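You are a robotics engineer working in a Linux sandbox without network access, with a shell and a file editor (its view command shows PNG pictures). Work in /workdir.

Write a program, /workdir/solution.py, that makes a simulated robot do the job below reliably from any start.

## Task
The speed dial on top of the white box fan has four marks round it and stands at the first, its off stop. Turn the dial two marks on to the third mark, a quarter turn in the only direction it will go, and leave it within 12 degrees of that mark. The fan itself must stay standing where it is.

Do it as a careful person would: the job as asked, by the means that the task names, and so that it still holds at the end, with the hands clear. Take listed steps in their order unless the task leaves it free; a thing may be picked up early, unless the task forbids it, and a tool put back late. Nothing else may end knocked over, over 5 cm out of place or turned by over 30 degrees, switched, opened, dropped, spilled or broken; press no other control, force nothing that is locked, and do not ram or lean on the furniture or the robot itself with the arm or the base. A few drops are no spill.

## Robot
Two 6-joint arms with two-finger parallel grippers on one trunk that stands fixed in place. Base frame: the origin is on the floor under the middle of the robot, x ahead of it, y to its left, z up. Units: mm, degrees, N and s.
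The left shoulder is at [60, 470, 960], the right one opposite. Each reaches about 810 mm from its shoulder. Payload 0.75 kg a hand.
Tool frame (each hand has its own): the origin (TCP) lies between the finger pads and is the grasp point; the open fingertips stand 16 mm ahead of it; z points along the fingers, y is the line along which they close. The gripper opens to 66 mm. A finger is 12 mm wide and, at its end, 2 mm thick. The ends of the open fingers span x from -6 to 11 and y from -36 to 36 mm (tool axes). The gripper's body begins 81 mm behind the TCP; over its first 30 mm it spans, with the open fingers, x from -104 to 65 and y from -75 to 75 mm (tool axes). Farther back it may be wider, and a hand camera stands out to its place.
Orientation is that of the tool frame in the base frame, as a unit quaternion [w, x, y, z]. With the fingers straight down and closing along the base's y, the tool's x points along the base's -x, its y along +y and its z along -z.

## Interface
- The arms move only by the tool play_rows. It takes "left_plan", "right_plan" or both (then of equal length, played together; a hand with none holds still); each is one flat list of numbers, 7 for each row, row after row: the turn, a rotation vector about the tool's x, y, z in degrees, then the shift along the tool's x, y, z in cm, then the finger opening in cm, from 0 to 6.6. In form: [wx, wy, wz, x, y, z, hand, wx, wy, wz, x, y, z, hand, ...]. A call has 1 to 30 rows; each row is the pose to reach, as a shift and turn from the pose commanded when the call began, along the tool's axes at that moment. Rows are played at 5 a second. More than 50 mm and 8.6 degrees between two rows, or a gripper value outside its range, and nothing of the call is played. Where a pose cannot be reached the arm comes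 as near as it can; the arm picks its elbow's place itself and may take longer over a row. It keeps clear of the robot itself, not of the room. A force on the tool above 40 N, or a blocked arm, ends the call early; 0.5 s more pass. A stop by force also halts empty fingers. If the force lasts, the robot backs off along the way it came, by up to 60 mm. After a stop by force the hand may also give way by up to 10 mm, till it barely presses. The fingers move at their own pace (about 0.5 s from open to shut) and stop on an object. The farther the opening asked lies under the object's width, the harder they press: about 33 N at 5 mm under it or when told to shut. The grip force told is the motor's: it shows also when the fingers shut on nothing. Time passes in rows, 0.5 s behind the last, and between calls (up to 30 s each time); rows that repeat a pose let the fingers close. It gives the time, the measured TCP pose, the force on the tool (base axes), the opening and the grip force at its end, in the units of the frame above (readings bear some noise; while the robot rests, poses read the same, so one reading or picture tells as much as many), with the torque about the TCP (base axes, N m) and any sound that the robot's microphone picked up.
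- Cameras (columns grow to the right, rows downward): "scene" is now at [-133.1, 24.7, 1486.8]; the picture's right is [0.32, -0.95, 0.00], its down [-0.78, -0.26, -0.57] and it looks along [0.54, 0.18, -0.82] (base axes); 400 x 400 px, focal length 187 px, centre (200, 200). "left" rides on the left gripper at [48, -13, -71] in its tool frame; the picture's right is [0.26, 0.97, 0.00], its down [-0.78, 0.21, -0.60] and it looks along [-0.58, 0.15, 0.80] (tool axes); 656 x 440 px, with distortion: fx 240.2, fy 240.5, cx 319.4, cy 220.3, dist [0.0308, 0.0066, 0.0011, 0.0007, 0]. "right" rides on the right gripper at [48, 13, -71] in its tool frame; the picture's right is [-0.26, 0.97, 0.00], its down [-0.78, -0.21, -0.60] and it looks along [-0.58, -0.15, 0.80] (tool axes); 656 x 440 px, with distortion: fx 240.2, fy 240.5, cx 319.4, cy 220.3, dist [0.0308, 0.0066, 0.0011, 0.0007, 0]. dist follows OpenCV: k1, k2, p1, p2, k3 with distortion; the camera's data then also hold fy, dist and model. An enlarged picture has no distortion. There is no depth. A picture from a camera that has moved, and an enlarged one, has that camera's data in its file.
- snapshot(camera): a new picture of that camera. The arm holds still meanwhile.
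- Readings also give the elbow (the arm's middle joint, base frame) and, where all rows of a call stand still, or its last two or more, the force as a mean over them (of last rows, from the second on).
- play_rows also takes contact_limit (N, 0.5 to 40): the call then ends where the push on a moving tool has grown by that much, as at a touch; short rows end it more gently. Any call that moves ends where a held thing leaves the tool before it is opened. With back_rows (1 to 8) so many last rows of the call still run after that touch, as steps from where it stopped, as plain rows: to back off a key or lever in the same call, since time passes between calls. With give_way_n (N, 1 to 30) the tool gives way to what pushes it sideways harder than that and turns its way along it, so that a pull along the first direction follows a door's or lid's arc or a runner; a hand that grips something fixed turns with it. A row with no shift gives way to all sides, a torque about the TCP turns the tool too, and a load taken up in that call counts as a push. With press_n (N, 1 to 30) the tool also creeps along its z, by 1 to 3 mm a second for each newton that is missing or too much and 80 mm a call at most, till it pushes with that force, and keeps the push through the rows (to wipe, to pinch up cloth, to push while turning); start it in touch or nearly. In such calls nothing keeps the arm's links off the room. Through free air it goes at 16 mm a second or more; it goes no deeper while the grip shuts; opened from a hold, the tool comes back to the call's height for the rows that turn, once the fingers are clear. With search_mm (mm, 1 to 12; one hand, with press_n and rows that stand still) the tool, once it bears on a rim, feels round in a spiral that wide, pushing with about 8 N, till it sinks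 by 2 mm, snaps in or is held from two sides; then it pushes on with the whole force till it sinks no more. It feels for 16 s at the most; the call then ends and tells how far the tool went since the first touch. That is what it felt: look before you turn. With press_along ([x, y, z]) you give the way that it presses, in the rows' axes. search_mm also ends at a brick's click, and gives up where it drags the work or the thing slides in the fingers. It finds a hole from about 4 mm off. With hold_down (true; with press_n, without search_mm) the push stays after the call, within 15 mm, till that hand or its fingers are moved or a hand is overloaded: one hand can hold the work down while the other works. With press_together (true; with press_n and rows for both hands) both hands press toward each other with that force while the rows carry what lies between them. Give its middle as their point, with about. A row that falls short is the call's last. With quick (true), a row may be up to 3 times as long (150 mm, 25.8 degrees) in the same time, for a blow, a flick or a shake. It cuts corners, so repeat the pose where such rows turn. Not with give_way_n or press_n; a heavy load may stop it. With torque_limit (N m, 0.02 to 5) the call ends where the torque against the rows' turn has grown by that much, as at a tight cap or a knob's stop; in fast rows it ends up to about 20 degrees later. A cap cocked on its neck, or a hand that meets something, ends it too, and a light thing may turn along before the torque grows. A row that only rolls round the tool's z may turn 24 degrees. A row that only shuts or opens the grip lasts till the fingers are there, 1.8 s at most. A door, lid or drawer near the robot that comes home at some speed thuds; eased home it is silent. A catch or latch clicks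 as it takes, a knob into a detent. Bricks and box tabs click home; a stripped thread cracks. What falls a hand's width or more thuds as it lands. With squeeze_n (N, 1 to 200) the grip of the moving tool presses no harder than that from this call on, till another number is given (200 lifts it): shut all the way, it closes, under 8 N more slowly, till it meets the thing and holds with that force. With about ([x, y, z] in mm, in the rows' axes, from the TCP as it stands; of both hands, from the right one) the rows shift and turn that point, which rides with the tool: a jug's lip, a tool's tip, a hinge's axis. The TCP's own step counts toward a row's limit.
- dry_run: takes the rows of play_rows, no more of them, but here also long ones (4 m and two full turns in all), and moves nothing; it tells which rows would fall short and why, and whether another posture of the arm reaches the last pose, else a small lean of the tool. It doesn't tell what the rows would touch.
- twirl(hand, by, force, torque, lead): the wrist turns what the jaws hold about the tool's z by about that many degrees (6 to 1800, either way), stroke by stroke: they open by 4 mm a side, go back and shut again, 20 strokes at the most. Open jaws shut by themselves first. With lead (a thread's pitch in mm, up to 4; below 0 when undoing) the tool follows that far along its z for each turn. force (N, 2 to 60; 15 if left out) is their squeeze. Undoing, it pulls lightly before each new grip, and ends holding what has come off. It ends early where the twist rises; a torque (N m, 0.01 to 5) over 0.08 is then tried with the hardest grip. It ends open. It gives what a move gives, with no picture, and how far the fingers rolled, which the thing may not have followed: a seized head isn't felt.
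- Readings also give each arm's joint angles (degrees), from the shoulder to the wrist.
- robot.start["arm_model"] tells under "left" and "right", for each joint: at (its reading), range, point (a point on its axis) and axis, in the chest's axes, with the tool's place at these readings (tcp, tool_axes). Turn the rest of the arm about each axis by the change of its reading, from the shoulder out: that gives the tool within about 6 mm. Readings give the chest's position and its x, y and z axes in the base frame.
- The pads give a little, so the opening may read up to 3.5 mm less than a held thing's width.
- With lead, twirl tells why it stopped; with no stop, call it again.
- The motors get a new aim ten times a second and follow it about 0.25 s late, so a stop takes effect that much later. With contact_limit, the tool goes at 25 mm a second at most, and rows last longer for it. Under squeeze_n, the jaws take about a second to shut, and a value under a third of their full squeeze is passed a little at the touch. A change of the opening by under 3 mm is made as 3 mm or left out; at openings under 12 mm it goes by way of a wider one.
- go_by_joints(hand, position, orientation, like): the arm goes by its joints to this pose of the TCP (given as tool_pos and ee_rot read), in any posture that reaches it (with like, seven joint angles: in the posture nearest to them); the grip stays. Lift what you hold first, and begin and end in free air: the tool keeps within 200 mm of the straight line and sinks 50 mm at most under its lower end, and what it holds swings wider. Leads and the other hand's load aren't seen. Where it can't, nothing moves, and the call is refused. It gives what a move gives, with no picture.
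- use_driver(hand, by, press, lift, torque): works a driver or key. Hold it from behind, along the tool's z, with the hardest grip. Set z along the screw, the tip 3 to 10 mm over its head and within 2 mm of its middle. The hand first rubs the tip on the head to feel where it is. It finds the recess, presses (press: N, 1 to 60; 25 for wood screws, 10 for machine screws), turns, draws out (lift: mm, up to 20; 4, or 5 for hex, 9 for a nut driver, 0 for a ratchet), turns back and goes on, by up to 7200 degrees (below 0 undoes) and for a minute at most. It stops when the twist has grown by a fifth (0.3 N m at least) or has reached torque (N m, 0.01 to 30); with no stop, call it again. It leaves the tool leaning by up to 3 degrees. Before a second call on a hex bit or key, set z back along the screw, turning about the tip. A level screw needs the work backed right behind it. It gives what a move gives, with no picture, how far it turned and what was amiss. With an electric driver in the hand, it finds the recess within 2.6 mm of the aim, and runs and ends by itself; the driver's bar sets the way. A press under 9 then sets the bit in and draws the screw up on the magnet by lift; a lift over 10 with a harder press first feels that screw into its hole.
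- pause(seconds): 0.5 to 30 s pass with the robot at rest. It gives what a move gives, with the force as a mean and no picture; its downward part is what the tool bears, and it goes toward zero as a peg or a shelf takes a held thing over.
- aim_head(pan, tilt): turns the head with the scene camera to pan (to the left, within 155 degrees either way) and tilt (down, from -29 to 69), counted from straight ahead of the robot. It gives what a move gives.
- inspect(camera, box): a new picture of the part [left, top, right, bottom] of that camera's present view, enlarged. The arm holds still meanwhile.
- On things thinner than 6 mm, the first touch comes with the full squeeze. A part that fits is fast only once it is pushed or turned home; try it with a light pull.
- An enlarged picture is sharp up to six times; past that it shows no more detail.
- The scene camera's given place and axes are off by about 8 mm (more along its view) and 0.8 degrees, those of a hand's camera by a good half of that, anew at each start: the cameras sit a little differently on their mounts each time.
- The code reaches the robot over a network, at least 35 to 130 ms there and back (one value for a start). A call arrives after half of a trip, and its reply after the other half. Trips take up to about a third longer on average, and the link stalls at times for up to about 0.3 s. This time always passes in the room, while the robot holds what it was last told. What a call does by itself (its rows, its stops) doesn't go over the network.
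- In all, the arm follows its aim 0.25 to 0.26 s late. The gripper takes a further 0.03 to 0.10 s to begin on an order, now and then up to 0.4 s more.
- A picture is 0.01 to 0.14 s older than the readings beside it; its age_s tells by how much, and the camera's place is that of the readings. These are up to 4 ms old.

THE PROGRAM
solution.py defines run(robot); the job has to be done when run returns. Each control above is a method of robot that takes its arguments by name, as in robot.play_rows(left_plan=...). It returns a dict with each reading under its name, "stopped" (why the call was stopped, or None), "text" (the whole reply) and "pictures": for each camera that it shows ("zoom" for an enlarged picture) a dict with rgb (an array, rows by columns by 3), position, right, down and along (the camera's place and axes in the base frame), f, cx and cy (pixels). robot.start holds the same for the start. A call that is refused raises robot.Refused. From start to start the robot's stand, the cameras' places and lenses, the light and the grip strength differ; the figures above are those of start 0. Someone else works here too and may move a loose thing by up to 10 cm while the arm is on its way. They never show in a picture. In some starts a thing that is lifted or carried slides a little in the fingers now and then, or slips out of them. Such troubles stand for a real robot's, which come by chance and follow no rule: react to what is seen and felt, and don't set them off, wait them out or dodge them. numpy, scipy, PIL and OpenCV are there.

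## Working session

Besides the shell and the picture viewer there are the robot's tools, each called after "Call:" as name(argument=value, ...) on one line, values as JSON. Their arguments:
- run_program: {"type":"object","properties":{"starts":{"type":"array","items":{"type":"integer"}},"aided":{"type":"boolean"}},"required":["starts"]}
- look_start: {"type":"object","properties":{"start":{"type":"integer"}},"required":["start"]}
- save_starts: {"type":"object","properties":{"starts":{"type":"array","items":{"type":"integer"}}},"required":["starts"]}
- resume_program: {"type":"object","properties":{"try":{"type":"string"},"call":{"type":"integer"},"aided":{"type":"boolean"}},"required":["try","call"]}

Start 0 reads:
t: 0.0
left_tool_pos: [410.7, 303.4, 1055.4]
left_ee_rot: [-0.005, 0.0, 1.0, 0.004]
left_force: [0.7, -0.4, 0.2]
left_torque: [0.0, -0.04, 0.0]
left_gripper_width: 66.0
left_gripper_force: 0.1
left_joint angles: [25.5, 6.0, 0.0, 83.5, -0.1, 91.2, 25.4]
left_elbow: [142.1, 430.9, 1252.1]
right_tool_pos: [353.0, -33.3, 1019.5]
right_ee_rot: [-0.003, -0.001, 1.0, -0.007]
right_force: [-1.6, -1.5, -0.9]
right_torque: [0.04, -0.02, -0.01]
right_gripper_width: 66.0
right_gripper_force: 0.0
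right_joint angles: [56.2, 39.2, 0.0, 38.3, 0.0, 103.3, 56.0]
right_elbow: [190.9, -274.0, 1155.0]
chest position: [-0.0, -0.2, 960.1]
chest axes: [[1.0, 0.0, 0.0], [0.0, 1.0, 0.0], [0.0, 0.0, 1.0]]
head pan, tilt: [18.4, 55.2]
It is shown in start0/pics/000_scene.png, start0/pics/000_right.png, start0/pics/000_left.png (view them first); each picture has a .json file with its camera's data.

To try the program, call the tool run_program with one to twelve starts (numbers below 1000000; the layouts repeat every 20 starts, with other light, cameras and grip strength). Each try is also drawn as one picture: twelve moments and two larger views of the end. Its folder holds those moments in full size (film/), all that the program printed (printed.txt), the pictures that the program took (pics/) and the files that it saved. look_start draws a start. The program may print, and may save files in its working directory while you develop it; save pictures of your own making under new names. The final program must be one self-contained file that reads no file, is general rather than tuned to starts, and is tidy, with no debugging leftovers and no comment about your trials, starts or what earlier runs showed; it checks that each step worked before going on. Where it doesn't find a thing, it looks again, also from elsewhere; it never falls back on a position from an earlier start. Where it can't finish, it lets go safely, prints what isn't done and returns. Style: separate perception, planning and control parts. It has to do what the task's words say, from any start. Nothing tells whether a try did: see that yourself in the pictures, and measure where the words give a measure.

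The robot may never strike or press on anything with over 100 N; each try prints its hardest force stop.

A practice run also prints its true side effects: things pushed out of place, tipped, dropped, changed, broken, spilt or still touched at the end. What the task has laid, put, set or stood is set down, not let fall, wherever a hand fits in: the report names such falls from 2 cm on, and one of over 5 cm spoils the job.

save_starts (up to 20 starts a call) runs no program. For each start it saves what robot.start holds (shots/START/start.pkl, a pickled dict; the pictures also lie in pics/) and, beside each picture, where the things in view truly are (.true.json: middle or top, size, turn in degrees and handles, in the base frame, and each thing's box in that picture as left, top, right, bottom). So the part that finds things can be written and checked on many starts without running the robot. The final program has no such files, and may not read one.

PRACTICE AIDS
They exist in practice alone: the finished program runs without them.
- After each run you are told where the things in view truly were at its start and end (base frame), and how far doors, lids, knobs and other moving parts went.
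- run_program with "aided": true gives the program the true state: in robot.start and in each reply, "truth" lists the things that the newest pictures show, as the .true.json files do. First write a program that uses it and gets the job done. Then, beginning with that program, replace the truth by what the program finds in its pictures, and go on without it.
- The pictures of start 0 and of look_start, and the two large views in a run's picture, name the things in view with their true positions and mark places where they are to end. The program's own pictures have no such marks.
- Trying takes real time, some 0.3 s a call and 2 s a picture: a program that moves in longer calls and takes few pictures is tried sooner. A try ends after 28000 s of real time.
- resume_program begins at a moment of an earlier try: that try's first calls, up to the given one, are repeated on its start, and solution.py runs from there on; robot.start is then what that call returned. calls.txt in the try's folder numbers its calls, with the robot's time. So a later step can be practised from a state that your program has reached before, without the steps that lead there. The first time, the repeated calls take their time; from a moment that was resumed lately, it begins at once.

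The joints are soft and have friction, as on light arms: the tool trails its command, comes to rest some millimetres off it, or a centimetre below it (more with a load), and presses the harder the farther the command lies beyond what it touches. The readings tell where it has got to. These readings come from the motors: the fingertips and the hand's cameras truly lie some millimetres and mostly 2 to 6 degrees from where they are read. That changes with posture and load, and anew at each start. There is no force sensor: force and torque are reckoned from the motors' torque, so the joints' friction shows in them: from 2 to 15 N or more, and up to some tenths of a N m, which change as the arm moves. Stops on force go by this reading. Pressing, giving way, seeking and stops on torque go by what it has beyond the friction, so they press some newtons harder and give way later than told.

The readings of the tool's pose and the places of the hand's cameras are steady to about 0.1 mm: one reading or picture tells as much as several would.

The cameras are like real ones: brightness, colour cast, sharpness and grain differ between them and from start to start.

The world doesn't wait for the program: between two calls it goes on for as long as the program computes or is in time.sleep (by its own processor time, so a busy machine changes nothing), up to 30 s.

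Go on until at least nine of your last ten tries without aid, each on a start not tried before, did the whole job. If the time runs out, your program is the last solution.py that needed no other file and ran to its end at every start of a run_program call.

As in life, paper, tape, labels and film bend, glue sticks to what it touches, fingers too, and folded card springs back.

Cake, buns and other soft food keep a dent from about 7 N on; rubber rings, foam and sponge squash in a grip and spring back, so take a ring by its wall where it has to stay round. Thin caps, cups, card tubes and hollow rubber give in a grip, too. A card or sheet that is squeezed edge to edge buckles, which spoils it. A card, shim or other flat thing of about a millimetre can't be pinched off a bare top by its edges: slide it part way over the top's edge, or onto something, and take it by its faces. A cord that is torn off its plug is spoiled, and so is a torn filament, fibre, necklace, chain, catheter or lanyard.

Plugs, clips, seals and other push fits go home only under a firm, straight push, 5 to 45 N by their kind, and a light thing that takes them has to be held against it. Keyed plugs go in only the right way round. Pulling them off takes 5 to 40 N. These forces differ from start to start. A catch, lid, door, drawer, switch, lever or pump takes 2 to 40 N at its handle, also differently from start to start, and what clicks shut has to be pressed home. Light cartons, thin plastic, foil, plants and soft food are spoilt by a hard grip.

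```bash
cd /workdir; ls -laR . | head -50; for f in start0/pics/*.json; do echo $f; cat $f; echo; done; nproc; python3 -V
```

```text
.:
total 16
drwxr-xr-x  4 agent agent 4096 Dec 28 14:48 .
drwxr-xr-x 22 root  root  4096 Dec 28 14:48 ..
drwxr-xr-x  2 agent agent 4096 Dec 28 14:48 pics
drwxr-xr-x  3 agent agent 4096 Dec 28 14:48 start0

./pics:
total 8
drwxr-xr-x 2 agent agent 4096 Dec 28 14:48 .
drwxr-xr-x 4 agent agent 4096 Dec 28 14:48 ..

./start0:
total 12
drwxr-xr-x 3 agent agent 4096 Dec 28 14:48 .
drwxr-xr-x 4 agent agent 4096 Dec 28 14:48 ..
drwxr-xr-x 2 agent agent 4096 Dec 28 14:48 pics

./start0/pics:
total 1124
drwxr-xr-x 2 agent agent   4096 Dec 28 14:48 .
drwxr-xr-x 3 agent agent   4096 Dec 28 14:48 ..
-rw-r--r-- 1 agent agent    270 Jan  1  1970 000_left.json
-rw-r--r-- 1 agent agent 460432 Jan  1  1970 000_left.png
-rw-r--r-- 1 agent agent    275 Jan  1  1970 000_right.json
-rw-r--r-- 1 agent agent 397621 Jan  1  1970 000_right.png
-rw-r--r-- 1 agent agent    196 Jan  1  1970 000_scene.json
-rw-r--r-- 1 agent agent 265006 Jan  1  1970 000_scene.png
start0/pics/000_left.json
{"position": [363.3, 290.2, 1127.2], "right": [-0.2547, 0.967, 0.0086], "down": [0.7825, 0.201, 0.5893], "along": [0.568, 0.1568, -0.8079], "f": 240.2, "cx": 319.4, "cy": 220.3, "fy": 240.5, "dist": [0.0308, 0.0066, 0.0011, 0.0007, 0], "model": "radial", "age_s": 0.027}
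start0/pics/000_right.json
{"position": [303.9, -20.3, 1091.0], "right": [0.2553, 0.9668, -0.0154], "down": [0.7811, -0.1968, 0.5926], "along": [0.5698, -0.1634, -0.8054], "f": 240.2, "cx": 319.4, "cy": 220.3, "fy": 240.5, "dist": [0.0308, 0.0066, 0.0011, 0.0007, 0], "model": "radial", "age_s": 0.027}
start0/pics/000_scene.json
{"position": [-133.1, 24.7, 1486.8], "right": [0.3164, -0.9486, 0.0], "down": [-0.7787, -0.2598, -0.5711], "along": [0.5418, 0.1807, -0.8209], "f": 186.9, "cx": 200.0, "cy": 200.0, "age_s": 0.032}
2
Python 3.13.15
```

View /workdir/start0/pics/000_scene.png

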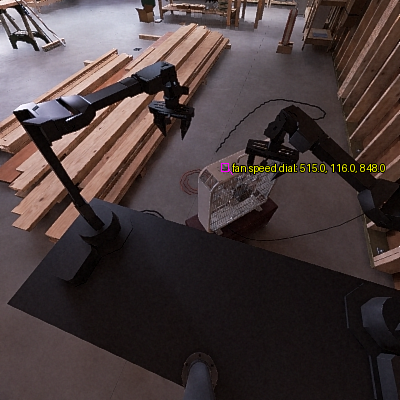

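View /workdir/start0/pics/000_right.png

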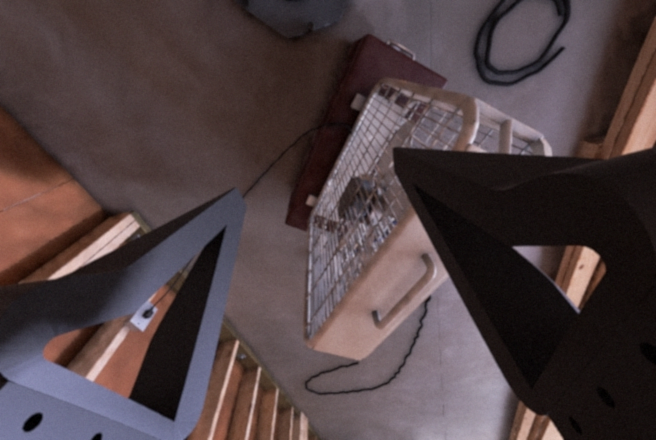

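View /workdir/start0/pics/000_left.png

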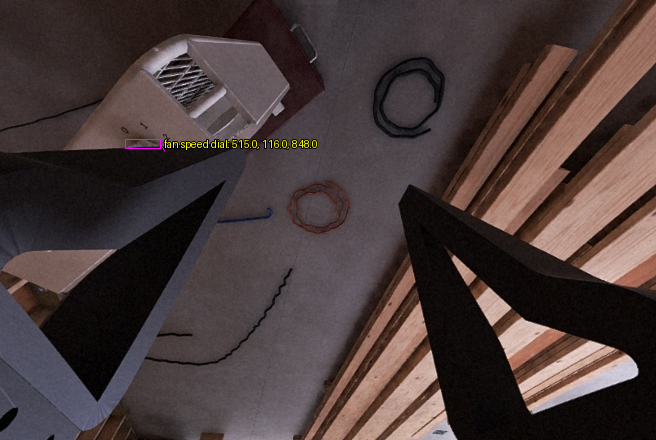

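Call:
save_starts(starts=[0,1,2,3,4,5,6,7,8,9,10,11,12,13,14,15,16,17,18,19])

```text
shots/0: start.pkl, pics/000_scene.true.json, pics/000_right.true.json, pics/000_left.true.json
shots/1: start.pkl, pics/000_scene.true.json, pics/000_right.true.json, pics/000_left.true.json
shots/2: start.pkl, pics/000_scene.true.json, pics/000_right.true.json, pics/000_left.true.json
shots/3: start.pkl, pics/000_scene.true.json, pics/000_right.true.json, pics/000_left.true.json
shots/4: start.pkl, pics/000_scene.true.json, pics/000_right.true.json, pics/000_left.true.json
shots/5: start.pkl, pics/000_scene.true.json, pics/000_right.true.json, pics/000_left.true.json
shots/6: start.pkl, pics/000_scene.true.json, pics/000_right.true.json, pics/000_left.true.json
shots/7: start.pkl, pics/000_scene.true.json, pics/000_right.true.json, pics/000_left.true.json
shots/8: start.pkl, pics/000_scene.true.json, pics/000_right.true.json, pics/000_left.true.json
shots/9: start.pkl, pics/000_scene.true.json, pics/000_right.true.json, pics/000_left.true.json
shots/10: start.pkl, pics/000_scene.true.json, pics/000_right.true.json, pics/000_left.true.json
shots/11: start.pkl, pics/000_scene.true.json, pics/000_right.true.json, pics/000_left.true.json
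shots/12: start.pkl, pics/000_scene.true.json, pics/000_right.true.json, pics/000_left.true.json
shots/13: start.pkl, pics/000_scene.true.json, pics/000_right.true.json, pics/000_left.true.json
shots/14: start.pkl, pics/000_scene.true.json, pics/000_right.true.json, pics/000_left.true.json
shots/15: start.pkl, pics/000_scene.true.json, pics/000_right.true.json, pics/000_left.true.json
shots/16: start.pkl, pics/000_scene.true.json, pics/000_right.true.json, pics/000_left.true.json
shots/17: start.pkl, pics/000_scene.true.json, pics/000_right.true.json, pics/000_left.true.json
shots/18: start.pkl, pics/000_scene.true.json, pics/000_right.true.json, pics/000_left.true.json
shots/19: start.pkl, pics/000_scene.true.json, pics/000_right.true.json, pics/000_left.true.json
```

```bash
cd /workdir; ls shots/0 shots/0/pics; for i in 0 1 2; do for c in scene left right; do echo $i $c; cat shots/$i/pics/000_$c.true.json; echo; done; done
python3 -c "
import pickle
d=pickle.load(open('shots/0/start.pkl','rb'))
for k,v in d.items():
    if k=='pictures':
        for c,p in v.items(): print(c,{a:(b if a!='rgb' else b.shape) for a,b in p.items()})
    else: print(k,repr(v))
"
```

```text
shots/0:
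pics
start.pkl

shots/0/pics:
000_left.json
000_left.png
000_left.true.json
000_right.json
000_right.png
000_right.true.json
000_scene.json
000_scene.png
000_scene.true.json
0 scene
{"time_s": 0.0, "things": [{"name": "fan speed dial", "centre": [515.0, 116.0, 848.0], "handles": [[515.0, 116.0, 855.0]], "moves": "turns", "axis": [0.0, 0.0, -1.0], "pivot": [515.0, 116.0, 837.0], "now": 0.0, "shut_open": [0.0, 135.0], "box": [221, 163, 228, 171]}]}
0 left
{"time_s": 0.0, "things": [{"name": "fan speed dial", "centre": [515.0, 116.0, 848.0], "handles": [[515.0, 116.0, 855.0]], "moves": "turns", "axis": [0.0, 0.0, -1.0], "pivot": [515.0, 116.0, 837.0], "now": 0.0, "shut_open": [0.0, 135.0], "box": [125, 139, 160, 148]}]}
0 right
{"time_s": 0.0, "things": [{"name": "fan speed dial", "centre": [515.0, 116.0, 848.0], "handles": [[515.0, 116.0, 855.0]], "moves": "turns", "axis": [0.0, 0.0, -1.0], "pivot": [515.0, 116.0, 837.0], "now": 0.0, "shut_open": [0.0, 135.0]}]}
1 scene
{"time_s": 0.0, "things": [{"name": "fan speed dial", "centre": [515.0, 16.0, 848.0], "handles": [[515.0, 16.0, 855.0]], "moves": "turns", "axis": [0.0, 0.0, -1.0], "pivot": [515.0, 16.0, 837.0], "now": 0.0, "shut_open": [0.0, 135.0], "box": [182, 202, 188, 209]}]}
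1 left
{"time_s": 0.0, "things": [{"name": "fan speed dial", "centre": [515.0, 16.0, 848.0], "handles": [[515.0, 16.0, 855.0]], "moves": "turns", "axis": [0.0, 0.0, -1.0], "pivot": [515.0, 16.0, 837.0], "now": 0.0, "shut_open": [0.0, 135.0]}]}
1 right
{"time_s": 0.0, "things": [{"name": "fan speed dial", "centre": [515.0, 16.0, 848.0], "handles": [[515.0, 16.0, 855.0]], "moves": "turns", "axis": [0.0, 0.0, -1.0], "pivot": [515.0, 16.0, 837.0], "now": 0.0, "shut_open": [0.0, 135.0]}]}
2 scene
{"time_s": 0.0, "things": [{"name": "fan speed dial", "centre": [565.0, 66.0, 848.0], "handles": [[565.0, 66.0, 855.0]], "moves": "turns", "axis": [0.0, 0.0, -1.0], "pivot": [565.0, 66.0, 837.0], "now": 0.0, "shut_open": [0.0, 135.0], "box": [202, 245, 208, 252]}]}
2 left
{"time_s": 0.0, "things": [{"name": "fan speed dial", "centre": [565.0, 66.0, 848.0], "handles": [[565.0, 66.0, 855.0]], "moves": "turns", "axis": [0.0, 0.0, -1.0], "pivot": [565.0, 66.0, 837.0], "now": 0.0, "shut_open": [0.0, 135.0]}]}
2 right
{"time_s": 0.0, "things": [{"name": "fan speed dial", "centre": [565.0, 66.0, 848.0], "handles": [[565.0, 66.0, 855.0]], "moves": "turns", "axis": [0.0, 0.0, -1.0], "pivot": [565.0, 66.0, 837.0], "now": 0.0, "shut_open": [0.0, 135.0], "box": [423, 246, 444, 267]}]}
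stopped None
text 't: 0.0\nleft_tool_pos: [410.7, 303.4, 1055.4]\nleft_ee_rot: [-0.005, 0.0, 1.0, 0.004]\nleft_force: [0.7, -0.4, 0.2]\nleft_torque: [0.0, -0.04, 0.0]\nleft_gripper_width: 66.0\nleft_gripper_force: 0.1\nleft_joint angles: [25.5, 6.0, 0.0, 83.5, -0.1, 91.2, 25.4]\nleft_elbow: [142.1, 430.9, 1252.1]\nright_tool_pos: [353.0, -33.3, 1019.5]\nright_ee_rot: [-0.003, -0.001, 1.0, -0.007]\nright_force: [-1.6, -1.5, -0.9]\nright_torque: [0.04, -0.02, -0.01]\nright_gripper_width: 66.0\nright_gripper_force: 0.0\nright_joint angles: [56.2, 39.2, 0.0, 38.3, 0.0, 103.3, 56.0]\nright_elbow: [190.9, -274.0, 1155.0]\nchest position: [-0.0, -0.2, 960.1]\nchest axes: [[1.0, 0.0, 0.0], [0.0, 1.0, 0.0], [0.0, 0.0, 1.0]]\nhead pan, tilt: [18.4, 55.2]'
t 0.0
left_tool_pos [410.7, 303.4, 1055.4]
left_ee_rot [-0.005, 0.0, 1.0, 0.004]
left_force [0.7, -0.4, 0.2]
left_torque [0.0, -0.04, 0.0]
left_gripper_width 66.0
left_gripper_force 0.1
left_joint angles [25.5, 6.0, 0.0, 83.5, -0.1, 91.2, 25.4]
left_elbow [142.1, 430.9, 1252.1]
right_tool_pos [353.0, -33.3, 1019.5]
right_ee_rot [-0.003, -0.001, 1.0, -0.007]
right_force [-1.6, -1.5, -0.9]
right_torque [0.04, -0.02, -0.01]
right_gripper_width 66.0
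right_gripper_force 0.0
right_joint angles [56.2, 39.2, 0.0, 38.3, 0.0, 103.3, 56.0]
right_elbow [190.9, -274.0, 1155.0]
chest position [-0.0, -0.2, 960.1]
chest axes [[1.0, 0.0, 0.0], [0.0, 1.0, 0.0], [0.0, 0.0, 1.0]]
head pan, tilt [18.4, 55.2]
scene {'position': array([-133.1,   24.7, 1486.8]), 'right': array([ 0.3164, -0.9486,  0.    ]), 'down': array([-0.7787, -0.2598, -0.5711]), 'along': array([ 0.5418,  0.1807, -0.8209]), 'f': 186.9, 'cx': 200.0, 'cy': 200.0, 'age_s': 0.032, 'rgb': (400, 400, 3)}
right {'position': array([ 303.9,  -20.3, 1091. ]), 'right': array([ 0.2553,  0.9668, -0.0154]), 'down': array([ 0.7811, -0.1968,  0.5926]), 'along': array([ 0.5698, -0.1634, -0.8054]), 'f': 240.2, 'cx': 319.4, 'cy': 220.3, 'fy': 240.5, 'dist': array([0.0308, 0.0066, 0.0011, 0.0007, 0.    ]), 'model': 'radial', 'age_s': 0.027, 'rgb': (440, 656, 3)}
left {'position': array([ 363.3,  290.2, 1127.2]), 'right': array([-0.2547,  0.967 ,  0.0086]), 'down': array([0.7825, 0.201 , 0.5893]), 'along': array([ 0.568 ,  0.1568, -0.8079]), 'f': 240.2, 'cx': 319.4, 'cy': 220.3, 'fy': 240.5, 'dist': array([0.0308, 0.0066, 0.0011, 0.0007, 0.    ]), 'model': 'radial', 'age_s': 0.027, 'rgb': (440, 656, 3)}
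arm_model {'left': {'at': [25.45, 5.99, 0.0, 83.48, -0.06, 91.23, 25.37], 'range': [[-175.0, 175.0], [-104.0, 70.0], [0.0, 0.0], [2.0, 178.0], [-175.0, 175.0], [-105.0, 126.0], [-175.0, 175.0]], 'point': [[60.0, 470.0, -48.0], [60.0, 470.0, 0.0], [60.0, 470.0, 0.0], [141.7, 431.1, 292.1], [322.3, 345.2, 294.0], [412.6, 302.2, 294.9], [411.5, 302.8, 190.2]], 'axis': [[0.0, 0.0, -1.0], [0.4297, 0.903, 0.0], [0.0, 0.0, 0.0], [0.4297, 0.903, 0.0], [-0.9029, 0.4297, -0.0092], [0.4297, 0.903, 0.0011], [0.0106, -0.0063, 0.9999]], 'slides': [False, False, False, False, False, False, False], 'tcp': [410.6, 303.4, 95.2], 'tool_axes': [[-1.0, 0.0005, 0.0098], [0.0006, 1.0, 0.0063], [-0.0098, 0.0063, -0.9999]]}, 'right': {'at': [56.16, 39.25, 0.0, 38.33, -0.03, 103.32, 56.03], 'range': [[-175.0, 175.0], [-104.0, 70.0], [0.0, 0.0], [2.0, 178.0], [-175.0, 175.0], [-105.0, 126.0], [-175.0, 175.0]], 'point': [[60.0, -470.0, -48.1], [60.0, -470.0, 0.0], [60.0, -470.0, 0.0], [191.4, -274.0, 194.7], [300.1, -111.8, 237.7], [354.5, -30.7, 259.2], [353.6, -32.1, 154.5]], 'axis': [[0.0, 0.0, 1.0], [-0.8306, 0.5568, 0.0], [0.0, 0.0, 0.0], [-0.8306, 0.5568, 0.0], [0.5438, 0.8112, 0.2151], [-0.8306, 0.5569, -0.0005], [-0.0083, -0.0133, -0.9999]], 'slides': [False, False, False, False, False, False, False], 'tcp': [352.9, -33.3, 59.5], 'tool_axes': [[-1.0, -0.0014, 0.0075], [-0.0015, 0.9999, -0.0132], [-0.0075, -0.0133, -0.9999]]}}
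```

```bash
cd /workdir; mkdir -p dev; cat > dev/overview.py <<'E'
import pickle,json,numpy as np,cv2
ims=[]
for i in range(20):
    d=pickle.load(open(f'shots/{i}/start.pkl','rb'))
    t=json.load(open(f'shots/{i}/pics/000_scene.true.json'))['things']
    print(i,[(x['name'],x['centre'],x.get('axis'),x.get('shut_open'),x['now'],x.get('box')) for x in t],d['left_tool_pos'],d['right_tool_pos'],d['head pan, tilt'],d['pictures']['scene']['position'],d['pictures']['scene']['f'],d['chest position'])
    im=d['pictures']['scene']['rgb'].copy()
    cv2.putText(im,str(i),(5,20),0,0.7,(255,255,0),2)
    ims.append(im)
for k in range(2):
    s=ims[k*10:k*10+10]+[np.zeros_like(ims[0])]*2
    cv2.imwrite(f'dev/ov{k}.png',np.vstack([np.hstack(s[j*4:j*4+4]) for j in range(3)])[:,:,::-1])
E
python3 dev/overview.py
```

```text
0 [('fan speed dial', [515.0, 116.0, 848.0], [0.0, 0.0, -1.0], [0.0, 135.0], 0.0, [221, 163, 228, 171])] [410.7, 303.4, 1055.4] [353.0, -33.3, 1019.5] [18.4, 55.2] [-133.1   24.7 1486.8] 186.9 [-0.0, -0.2, 960.1]
1 [('fan speed dial', [515.0, 16.0, 848.0], [0.0, 0.0, -1.0], [0.0, 135.0], 0.0, [182, 202, 188, 209])] [316.7, 159.4, 1083.1] [323.8, -142.9, 1021.4] [-6.3, 44.1] [-118.    -9.8 1503. ] 176.8 [0.0, -0.0, 960.0]
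2 [('fan speed dial', [565.0, 66.0, 848.0], [0.0, 0.0, -1.0], [0.0, 135.0], 0.0, [202, 245, 208, 252])] [350.1, 229.5, 1052.8] [282.7, -66.6, 1055.4] [7.1, 28.8] [-107.6   12.3 1528.4] 162.2 [0.1, -0.0, 959.9]
3 [('fan speed dial', [515.0, 116.0, 848.0], [0.0, 0.0, -1.0], [0.0, 135.0], 0.0, None)] [280.2, 216.7, 1122.7] [283.3, -64.3, 1089.8] [27.3, 56.6] [-139.4   34.9 1484.9] 155.4 [-0.1, 0.0, 960.1]
4 [('fan speed dial', [515.0, 16.0, 848.0], [0.0, 0.0, -1.0], [0.0, 135.0], 0.0, [154, 224, 162, 231])] [330.5, 128.0, 1020.7] [268.6, -109.6, 1067.5] [-15.8, 39.4] [-117.   -25.5 1510.6] 186.0 [-0.1, 0.2, 960.1]
5 [('fan speed dial', [565.0, 66.0, 848.0], [0.0, 0.0, -1.0], [0.0, 135.0], 0.0, None)] [265.0, 119.0, 1091.0] [345.0, -79.9, 1019.7] [12.7, 30.7] [-110.3   21.9 1525.2] 181.5 [-0.1, 0.2, 959.9]
6 [('fan speed dial', [515.0, 116.0, 848.0], [0.0, 0.0, -1.0], [0.0, 135.0], 0.0, [202, 152, 209, 160])] [296.0, 195.5, 1133.0] [344.4, -83.0, 1020.3] [10.3, 56.5] [-132.    13.7 1485. ] 192.8 [-0.1, 0.1, 960.1]
7 [] [311.7, 167.9, 1114.5] [337.5, -106.3, 1020.4] [-8.5, 45.6] [-119.8  -13.  1500.8] 163.4 [0.1, -0.0, 960.0]
8 [('fan speed dial', [565.0, 66.0, 848.0], [0.0, 0.0, -1.0], [0.0, 135.0], 0.0, [189, 209, 195, 216])] [313.1, 166.6, 1091.7] [343.7, -84.5, 1019.7] [2.4, 39.6] [-113.7    3.9 1510.2] 187.2 [0.0, -0.0, 960.0]
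9 [('fan speed dial', [515.0, 116.0, 848.0], [0.0, 0.0, -1.0], [0.0, 135.0], 0.0, None)] [304.6, 181.4, 1079.4] [341.9, -91.3, 1020.6] [4.4, 52.5] [-126.3    6.2 1490.5] 150.4 [-0.1, 0.0, 960.0]
10 [('fan speed dial', [515.0, 16.0, 848.0], [0.0, 0.0, -1.0], [0.0, 135.0], 0.0, [195, 179, 201, 186])] [326.4, 137.7, 1020.8] [262.4, -124.5, 1073.6] [-0.4, 50.9] [-1.2430e+02 -7.0000e-01  1.4928e+03] 171.1 [-0.1, -0.0, 959.9]
11 [('fan speed dial', [565.0, 66.0, 848.0], [0.0, 0.0, -1.0], [0.0, 135.0], 0.0, [232, 235, 238, 242])] [372.4, 190.8, 1022.1] [332.9, -118.4, 1021.0] [17.4, 32.9] [-113.6   29.3 1521.4] 181.0 [-0.1, 0.1, 960.2]
12 [('fan speed dial', [515.0, 116.0, 848.0], [0.0, 0.0, -1.0], [0.0, 135.0], 0.0, [221, 161, 229, 170])] [329.9, 257.0, 1115.8] [287.8, -35.5, 1064.7] [17.6, 54.6] [-132.1   23.7 1487.5] 202.5 [0.0, -0.2, 960.0]
13 [('fan speed dial', [515.0, 16.0, 848.0], [0.0, 0.0, -1.0], [0.0, 135.0], 0.0, [194, 200, 201, 207])] [330.1, 129.3, 1021.1] [333.1, -119.0, 1044.2] [0.2, 45.2] [-1.1850e+02  3.0000e-01  1.5012e+03] 189.7 [0.0, -0.2, 960.1]
14 [('fan speed dial', [565.0, 66.0, 848.0], [0.0, 0.0, -1.0], [0.0, 135.0], 0.0, None)] [320.9, 149.9, 1021.0] [329.4, -129.8, 1021.4] [18.8, 52.0] [-129.8   26.3 1491.2] 164.6 [-0.1, 0.0, 960.0]
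15 [('fan speed dial', [515.0, 116.0, 848.0], [0.0, 0.0, -1.0], [0.0, 135.0], 0.0, [152, 225, 158, 232])] [322.9, 266.5, 1101.0] [281.6, -71.4, 1064.6] [-11.0, 38.5] [-114.6  -17.9 1512. ] 158.7 [-0.0, -0.1, 960.0]
16 [('fan speed dial', [515.0, 16.0, 848.0], [0.0, 0.0, -1.0], [0.0, 135.0], 0.0, [152, 158, 159, 165])] [325.3, 140.3, 1051.6] [319.4, -153.4, 1021.9] [-17.0, 58.6] [-136.5  -21.5 1482.2] 174.2 [-0.1, 0.0, 960.0]
17 [] [346.9, 233.9, 1064.7] [282.2, -66.5, 1047.0] [19.5, 41.8] [-120.7   30.6 1506.7] 162.9 [-0.1, 0.2, 960.1]
18 [('fan speed dial', [515.0, 16.0, 848.0], [0.0, 0.0, -1.0], [0.0, 135.0], 0.0, [234, 236, 240, 244])] [310.2, 171.2, 1059.7] [372.6, -190.3, 1021.6] [16.5, 35.8] [-114.8   27.2 1516.6] 173.9 [-0.0, -0.1, 960.1]
19 [('fan speed dial', [565.0, 66.0, 848.0], [0.0, 0.0, -1.0], [0.0, 135.0], 0.0, [215, 154, 222, 163])] [305.9, 179.5, 1079.1] [337.2, -107.8, 1021.1] [11.9, 55.1] [-130.7   16.  1487. ] 197.5 [-0.0, 0.0, 959.9]
```

View /workdir/dev/ov0.png

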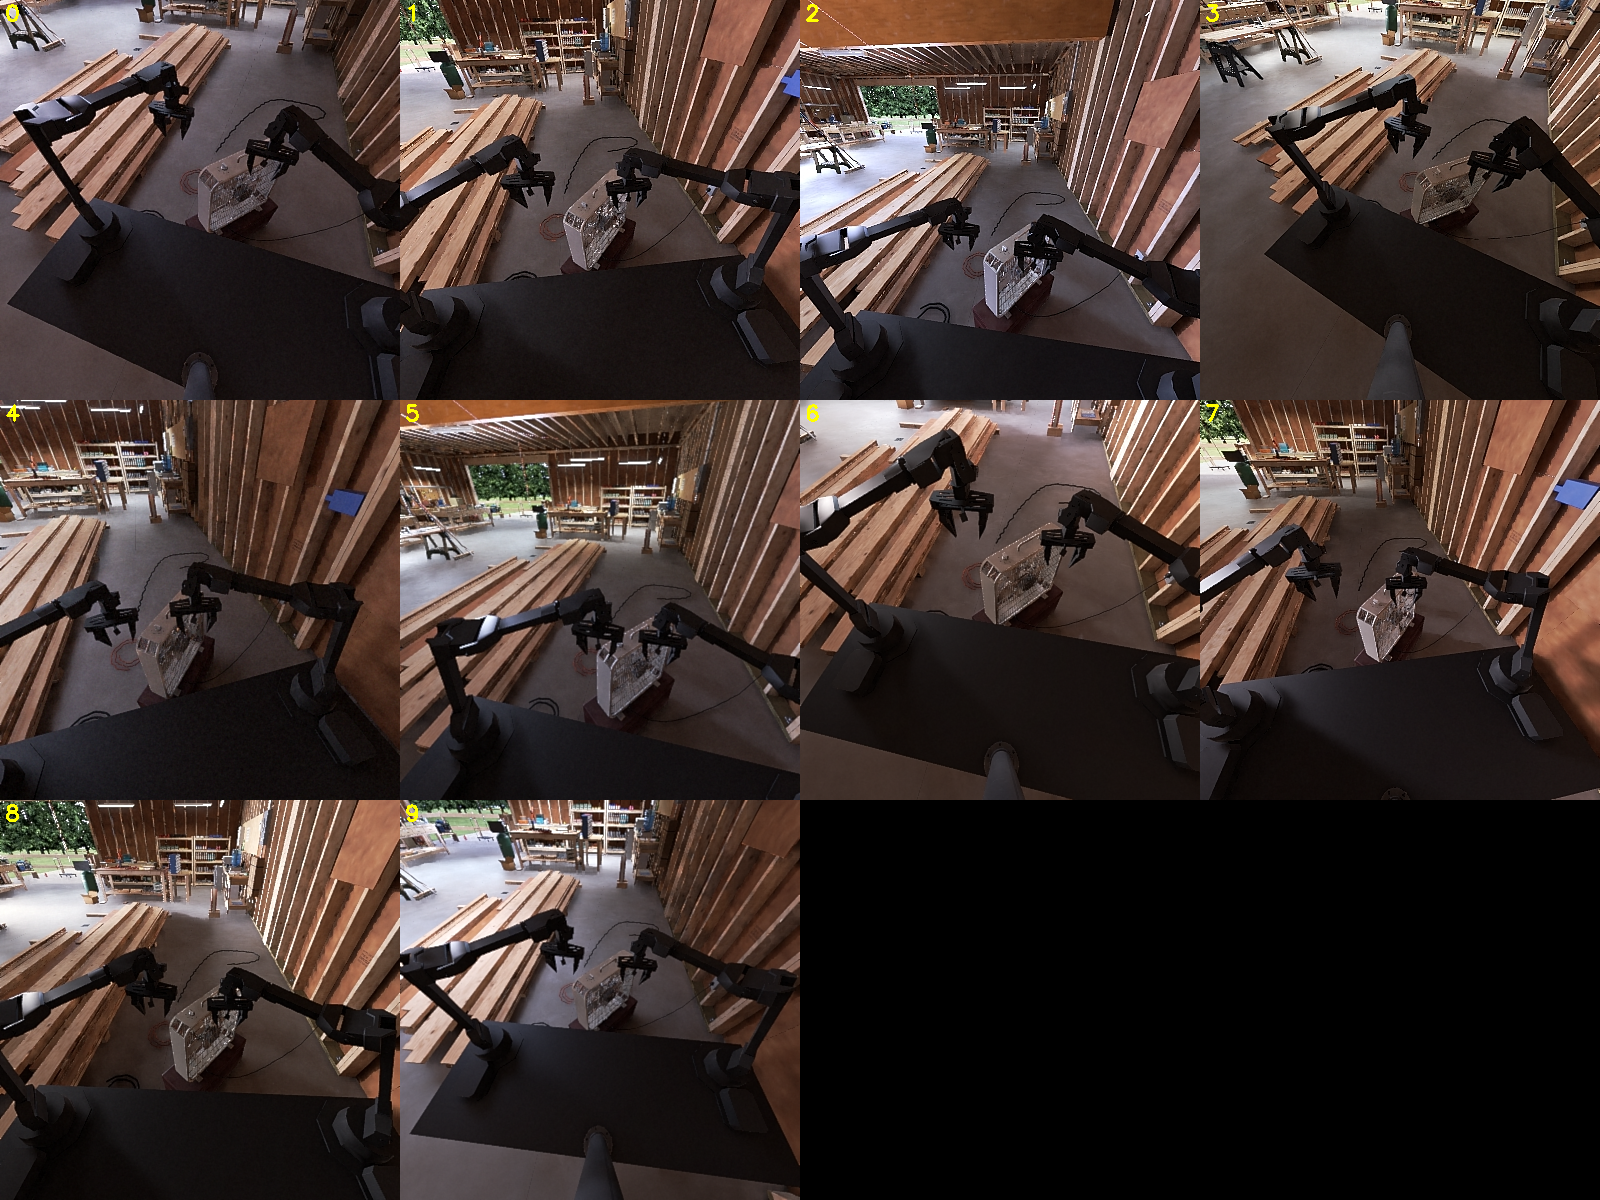

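View /workdir/dev/ov1.png

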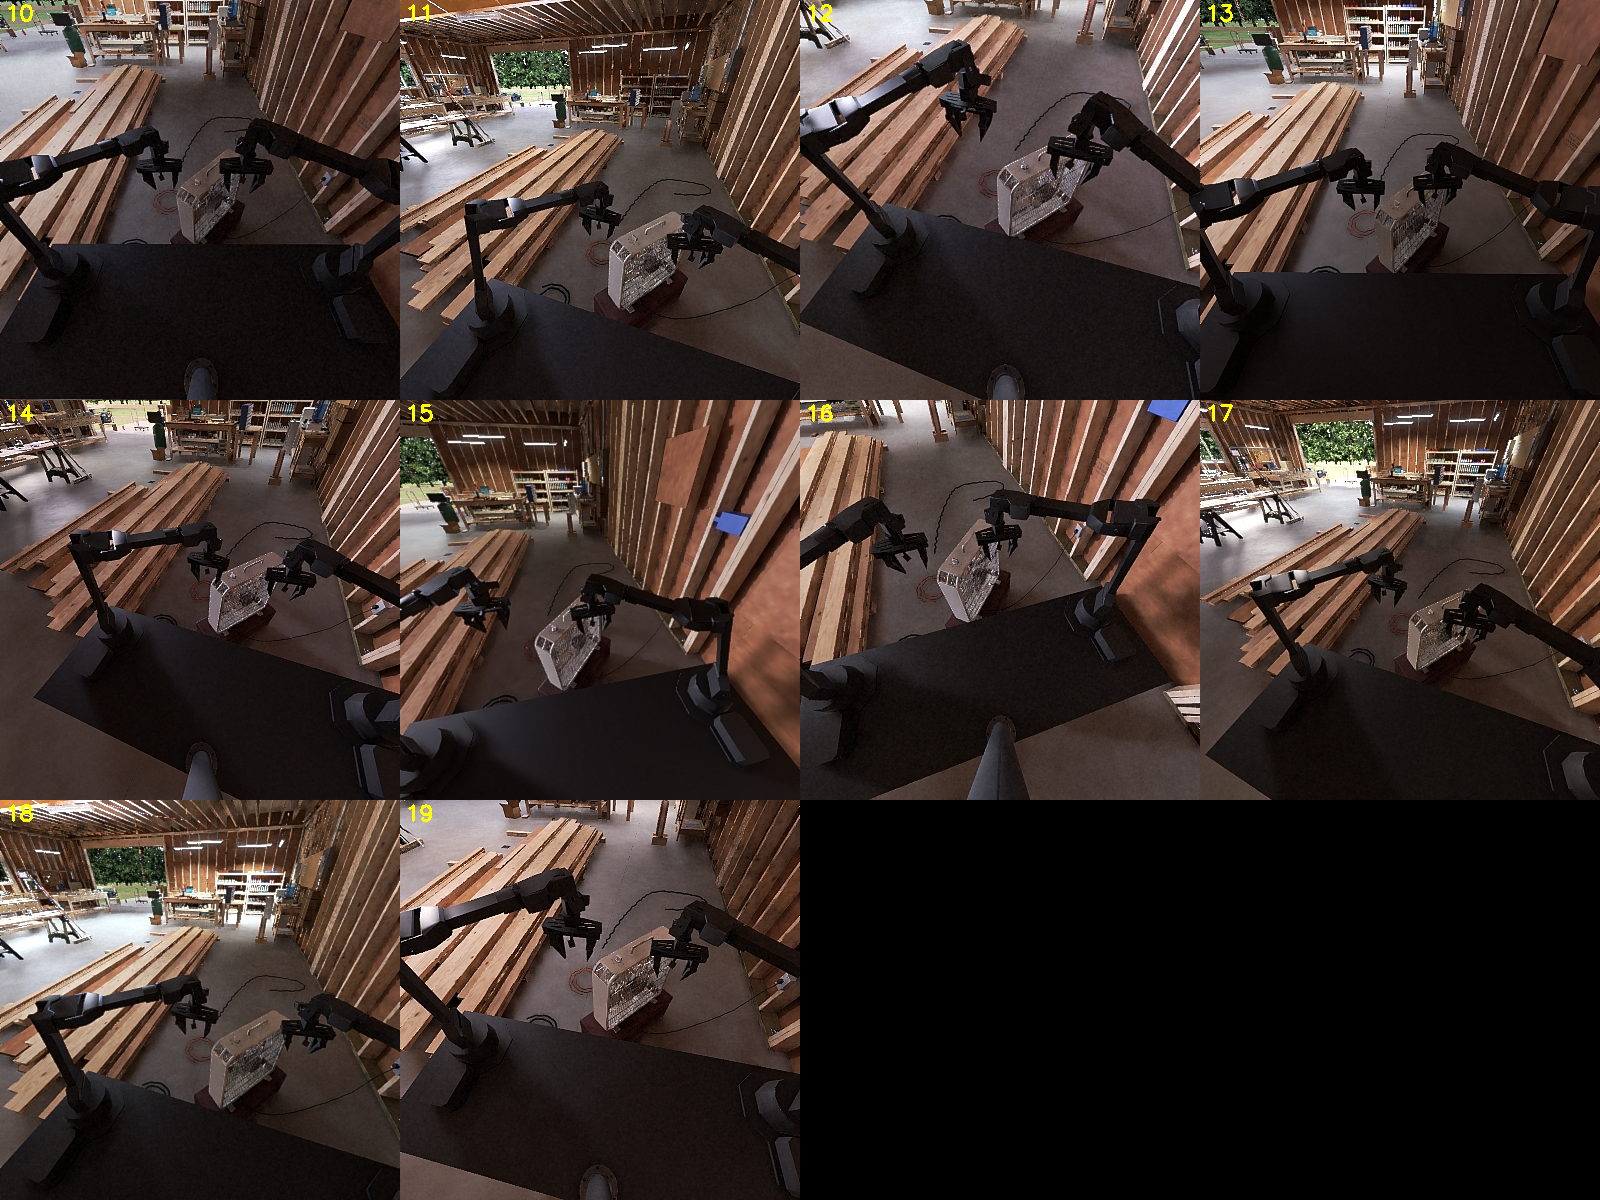

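```bash
cd /workdir; cat > dev/lib.py <<'E'
import numpy as np, pickle
from scipy.spatial.transform import Rotation as Rot
def q2R(q): return Rot.from_quat([q[1],q[2],q[3],q[0]]).as_matrix()
DOWN=np.array([[-1,0,0],[0,1,0],[0,0,-1.]])
def Rz(a): return Rot.from_euler('z',a,degrees=True).as_matrix()
class Arm:
    def __init__(s,robot,side):
        s.r=robot;s.side=side;s.last=robot.start
        s.p=np.array(robot.start[side+'_tool_pos'],float);s.R=q2R(robot.start[side+'_ee_rot']);s.w=6.6
    def go(s,p,R,w=None,step=30,ang=6,hold=1,**kw):
        w=s.w if w is None else w
        p=np.array(p,float)
        d=s.R.T@(p-s.p); rv=Rot.from_matrix(s.R.T@R).as_rotvec(degrees=True)
        n=int(max(1,np.ceil(np.linalg.norm(d)/step),np.ceil(np.linalg.norm(rv)/ang)))
        rows=[]
        for k in list(range(1,n+1))+[n]*hold: rows+=list(rv*k/n)+list(d*k/n/10)+[w]
        out=s.r.play_rows(**{s.side+'_plan':[float(x) for x in rows]},**kw)
        s.p,s.R,s.w,s.last=p,R,w,out
        mp=np.array(out[s.side+'_tool_pos']);mR=q2R(out[s.side+'_ee_rot'])
        print('go',p.round(1),'err',(mp-p).round(1),Rot.from_matrix(mR@R.T).as_rotvec(degrees=True).round(1),'F',out[s.side+'_force'],'T',out[s.side+'_torque'],'w',out[s.side+'_gripper_width'],'J',out[s.side+'_joint angles'],out['stopped'],list(out.get('pictures',{})))
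        return out
def proj(pic,P):
    d=np.array(P)-pic['position']
    z=d@pic['along']
    return np.array([pic['cx']+pic['f']*(d@pic['right'])/z,pic['cy']+pic['f']*(d@pic['down'])/z])
E
cat dev/lib.py > solution.py; cat >> solution.py <<'E'
def run(robot):
    print(robot.start['truth'])
    D=np.array([515,116,848.])
    o=robot.aim_head(pan=8,tilt=46)
    print(o['text'], list(o.get('pictures',{})))
    o=robot.snapshot(camera='scene'); print(o['text'])
    u=proj(o['pictures']['scene'],D)
    o=robot.inspect(camera='scene',box=[int(u[0]-50),int(u[1]-50),int(u[0]+50),int(u[1]+50)])
    print(o['text'],{k:(v if k!='rgb' else v.shape) for k,v in o['pictures']['zoom'].items()})
    o=robot.inspect(camera='scene',box=[int(u[0]-25),int(u[1]-25),int(u[0]+25),int(u[1]+25)])
    print(o['text'],{k:(v if k!='rgb' else v.shape) for k,v in o['pictures']['zoom'].items()})
    L=Arm(robot,'left')
    for off,yaw in [((-70,20,120),0),((-30,10,70),0),((0,0,40),0),((0,0,40),-45),((0,0,40),-90),((0,0,40),45)]:
        o=L.go(D+off,Rz(yaw)@DOWN)
        print(o['text'])
        if 'left' not in o.get('pictures',{}): o=robot.snapshot(camera='left')
        u=proj(o['pictures']['left'],D)
        o=robot.inspect(camera='left',box=[int(u[0]-90),int(u[1]-90),int(u[0]+90),int(u[1]+90)])
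        print(o['text'],{k:(v if k!='rgb' else v.shape) for k,v in o['pictures']['zoom'].items()})
E
```

```text
(no output)
```

Call:
run_program(starts=[0], aided=true)

```text
start 0: the program ran to its end; ended at 17 s after 22 calls; force stops 0; side effects: none; picture: runs/002_start0/film.png
truly, at the start (base frame, mm): fan speed dial middle [515.0, 116.0, 848.0], turned to 0.0 degrees (shut 0.0, open 135.0)
truly, at the end (base frame, mm): fan speed dial middle [515.0, 116.0, 848.0], turned to 0.0 degrees (shut 0.0, open 135.0); fan rotor middle [638.0, 30.0, 574.0], turned to 0.0 degrees (shut 0.0, open 360.0); box fan middle [630.0, 20.0, 588.0], turned 140.0 degrees
truly, parts that move: fan speed dial turns from 0 (shut) to 135 (open) degrees: 0 at the start, 0 to 0 on the way, 0 at the end; fan rotor turns from 0 (shut) to 360 (open) degrees: 0 at the start, 0 to 0 on the way, 0 at the end
o [515. 116. 888.] err [ 0.1 -0.9 -1.7] [0.2 0.  0.2] F [-21.9, 16.4, -4.2] T [-0.24, -0.27, 0.04] w 66.0 J [38.0, 54.0, 0.0, 36.4, -0.2, 89.8, -51.8] None []
t: 11.3
left_tool_pos: [515.1, 115.1, 886.3]
left_ee_rot: [-0.001, 0.706, 0.708, 0.001]
left_force: [-21.9, 16.4, -4.2]
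left_torque: [-0.24, -0.27, 0.04]
left_gripper_width: 66.0
left_gripper_force: 0.1
left_joint angles: [38.0, 54.0, 0.0, 36.4, -0.2, 89.8, -51.8]
left_elbow: [279.0, 299.1, 1088.1]
right_tool_pos: [353.3, -33.4, 1019.9]
right_ee_rot: [-0.004, 0.0, 1.0, -0.006]
right_force: [-2.0, -3.4, -2.1]
right_torque: [0.09, -0.15, -0.01]
right_gripper_width: 66.0
right_gripper_force: 0.1
right_joint angles: [56.1, 39.3, 0.0, 38.1, 0.0, 103.4, 56.0]
right_elbow: [192.0, -274.2, 1154.0]
left joints allow a turn about the tool's z of: [120.0, -220.0]
chest position: [-0.0, -0.2, 960.1]
chest axes: [[1.0, 0.0, 0.0], [0.0, 1.0, 0.0], [0.0, 0.0, 1.0]]
head pan, tilt: [8.0, 45.9]
2.49 times; it has an f, cx and cy of its own {'position': array([502.5, 162.9, 958.2]), 'right': array([ 9.658e-01,  2.592e-01, -9.000e-04]), 'down': array([ 0.2091, -0.7771,  0.5937]), 'along': array([ 0.1532, -0.5735, -0.8047]), 'f': 597.6, 'cx': 329.1, 'cy': 355.0, 'age_s': 0.019, 'rgb': (444, 656, 3)}
go [515. 116. 888.] err [ 0.4 -0.4 -2.5] [ 0.4  0.  -0.3] F [-10.3, 8.7, -0.9] T [-0.16, -0.14, -0.05] w 66.0 J [38.0, 54.0, 0.0, 36.5, -0.2, 89.7, 82.6] None []
t: 16.8
left_tool_pos: [515.4, 115.6, 885.5]
left_ee_rot: [0.001, -0.38, 0.925, 0.003]
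left_force: [-10.3, 8.7, -0.9]
left_torque: [-0.16, -0.14, -0.05]
left_gripper_width: 66.0
left_gripper_force: 0.0
left_joint angles: [38.0, 54.0, 0.0, 36.5, -0.2, 89.7, 82.6]
left_elbow: [279.0, 299.1, 1088.1]
right_tool_pos: [353.4, -33.4, 1019.9]
right_ee_rot: [-0.004, 0.0, 1.0, -0.006]
right_force: [-1.4, -2.3, -1.6]
right_torque: [0.04, -0.12, -0.04]
right_gripper_width: 66.0
right_gripper_force: 0.1
right_joint angles: [56.1, 39.3, 0.0, 38.1, 0.0, 103.4, 56.0]
right_elbow: [192.0, -274.2, 1154.0]
left joints allow a turn about the tool's z of: [250.0, -90.0]
chest position: [-0.0, -0.2, 960.1]
chest axes: [[1.0, 0.0, 0.0], [0.0, 1.0, 0.0], [0.0, 0.0, 1.0]]
head pan, tilt: [8.0, 45.9]
2.49 times; it has an f, cx and cy of its own {'position': array([490.3,  72. , 957.1]), 'right': array([-0.861 ,  0.5085,  0.0044]), 'down': array([0.4091, 0.6876, 0.5999]), 'along': array([ 0.302 ,  0.5184, -0.8001]), 'f': 597.6, 'cx': 326.6, 'cy': 347.7, 'age_s': 0.016, 'rgb': (444, 656, 3)}
```

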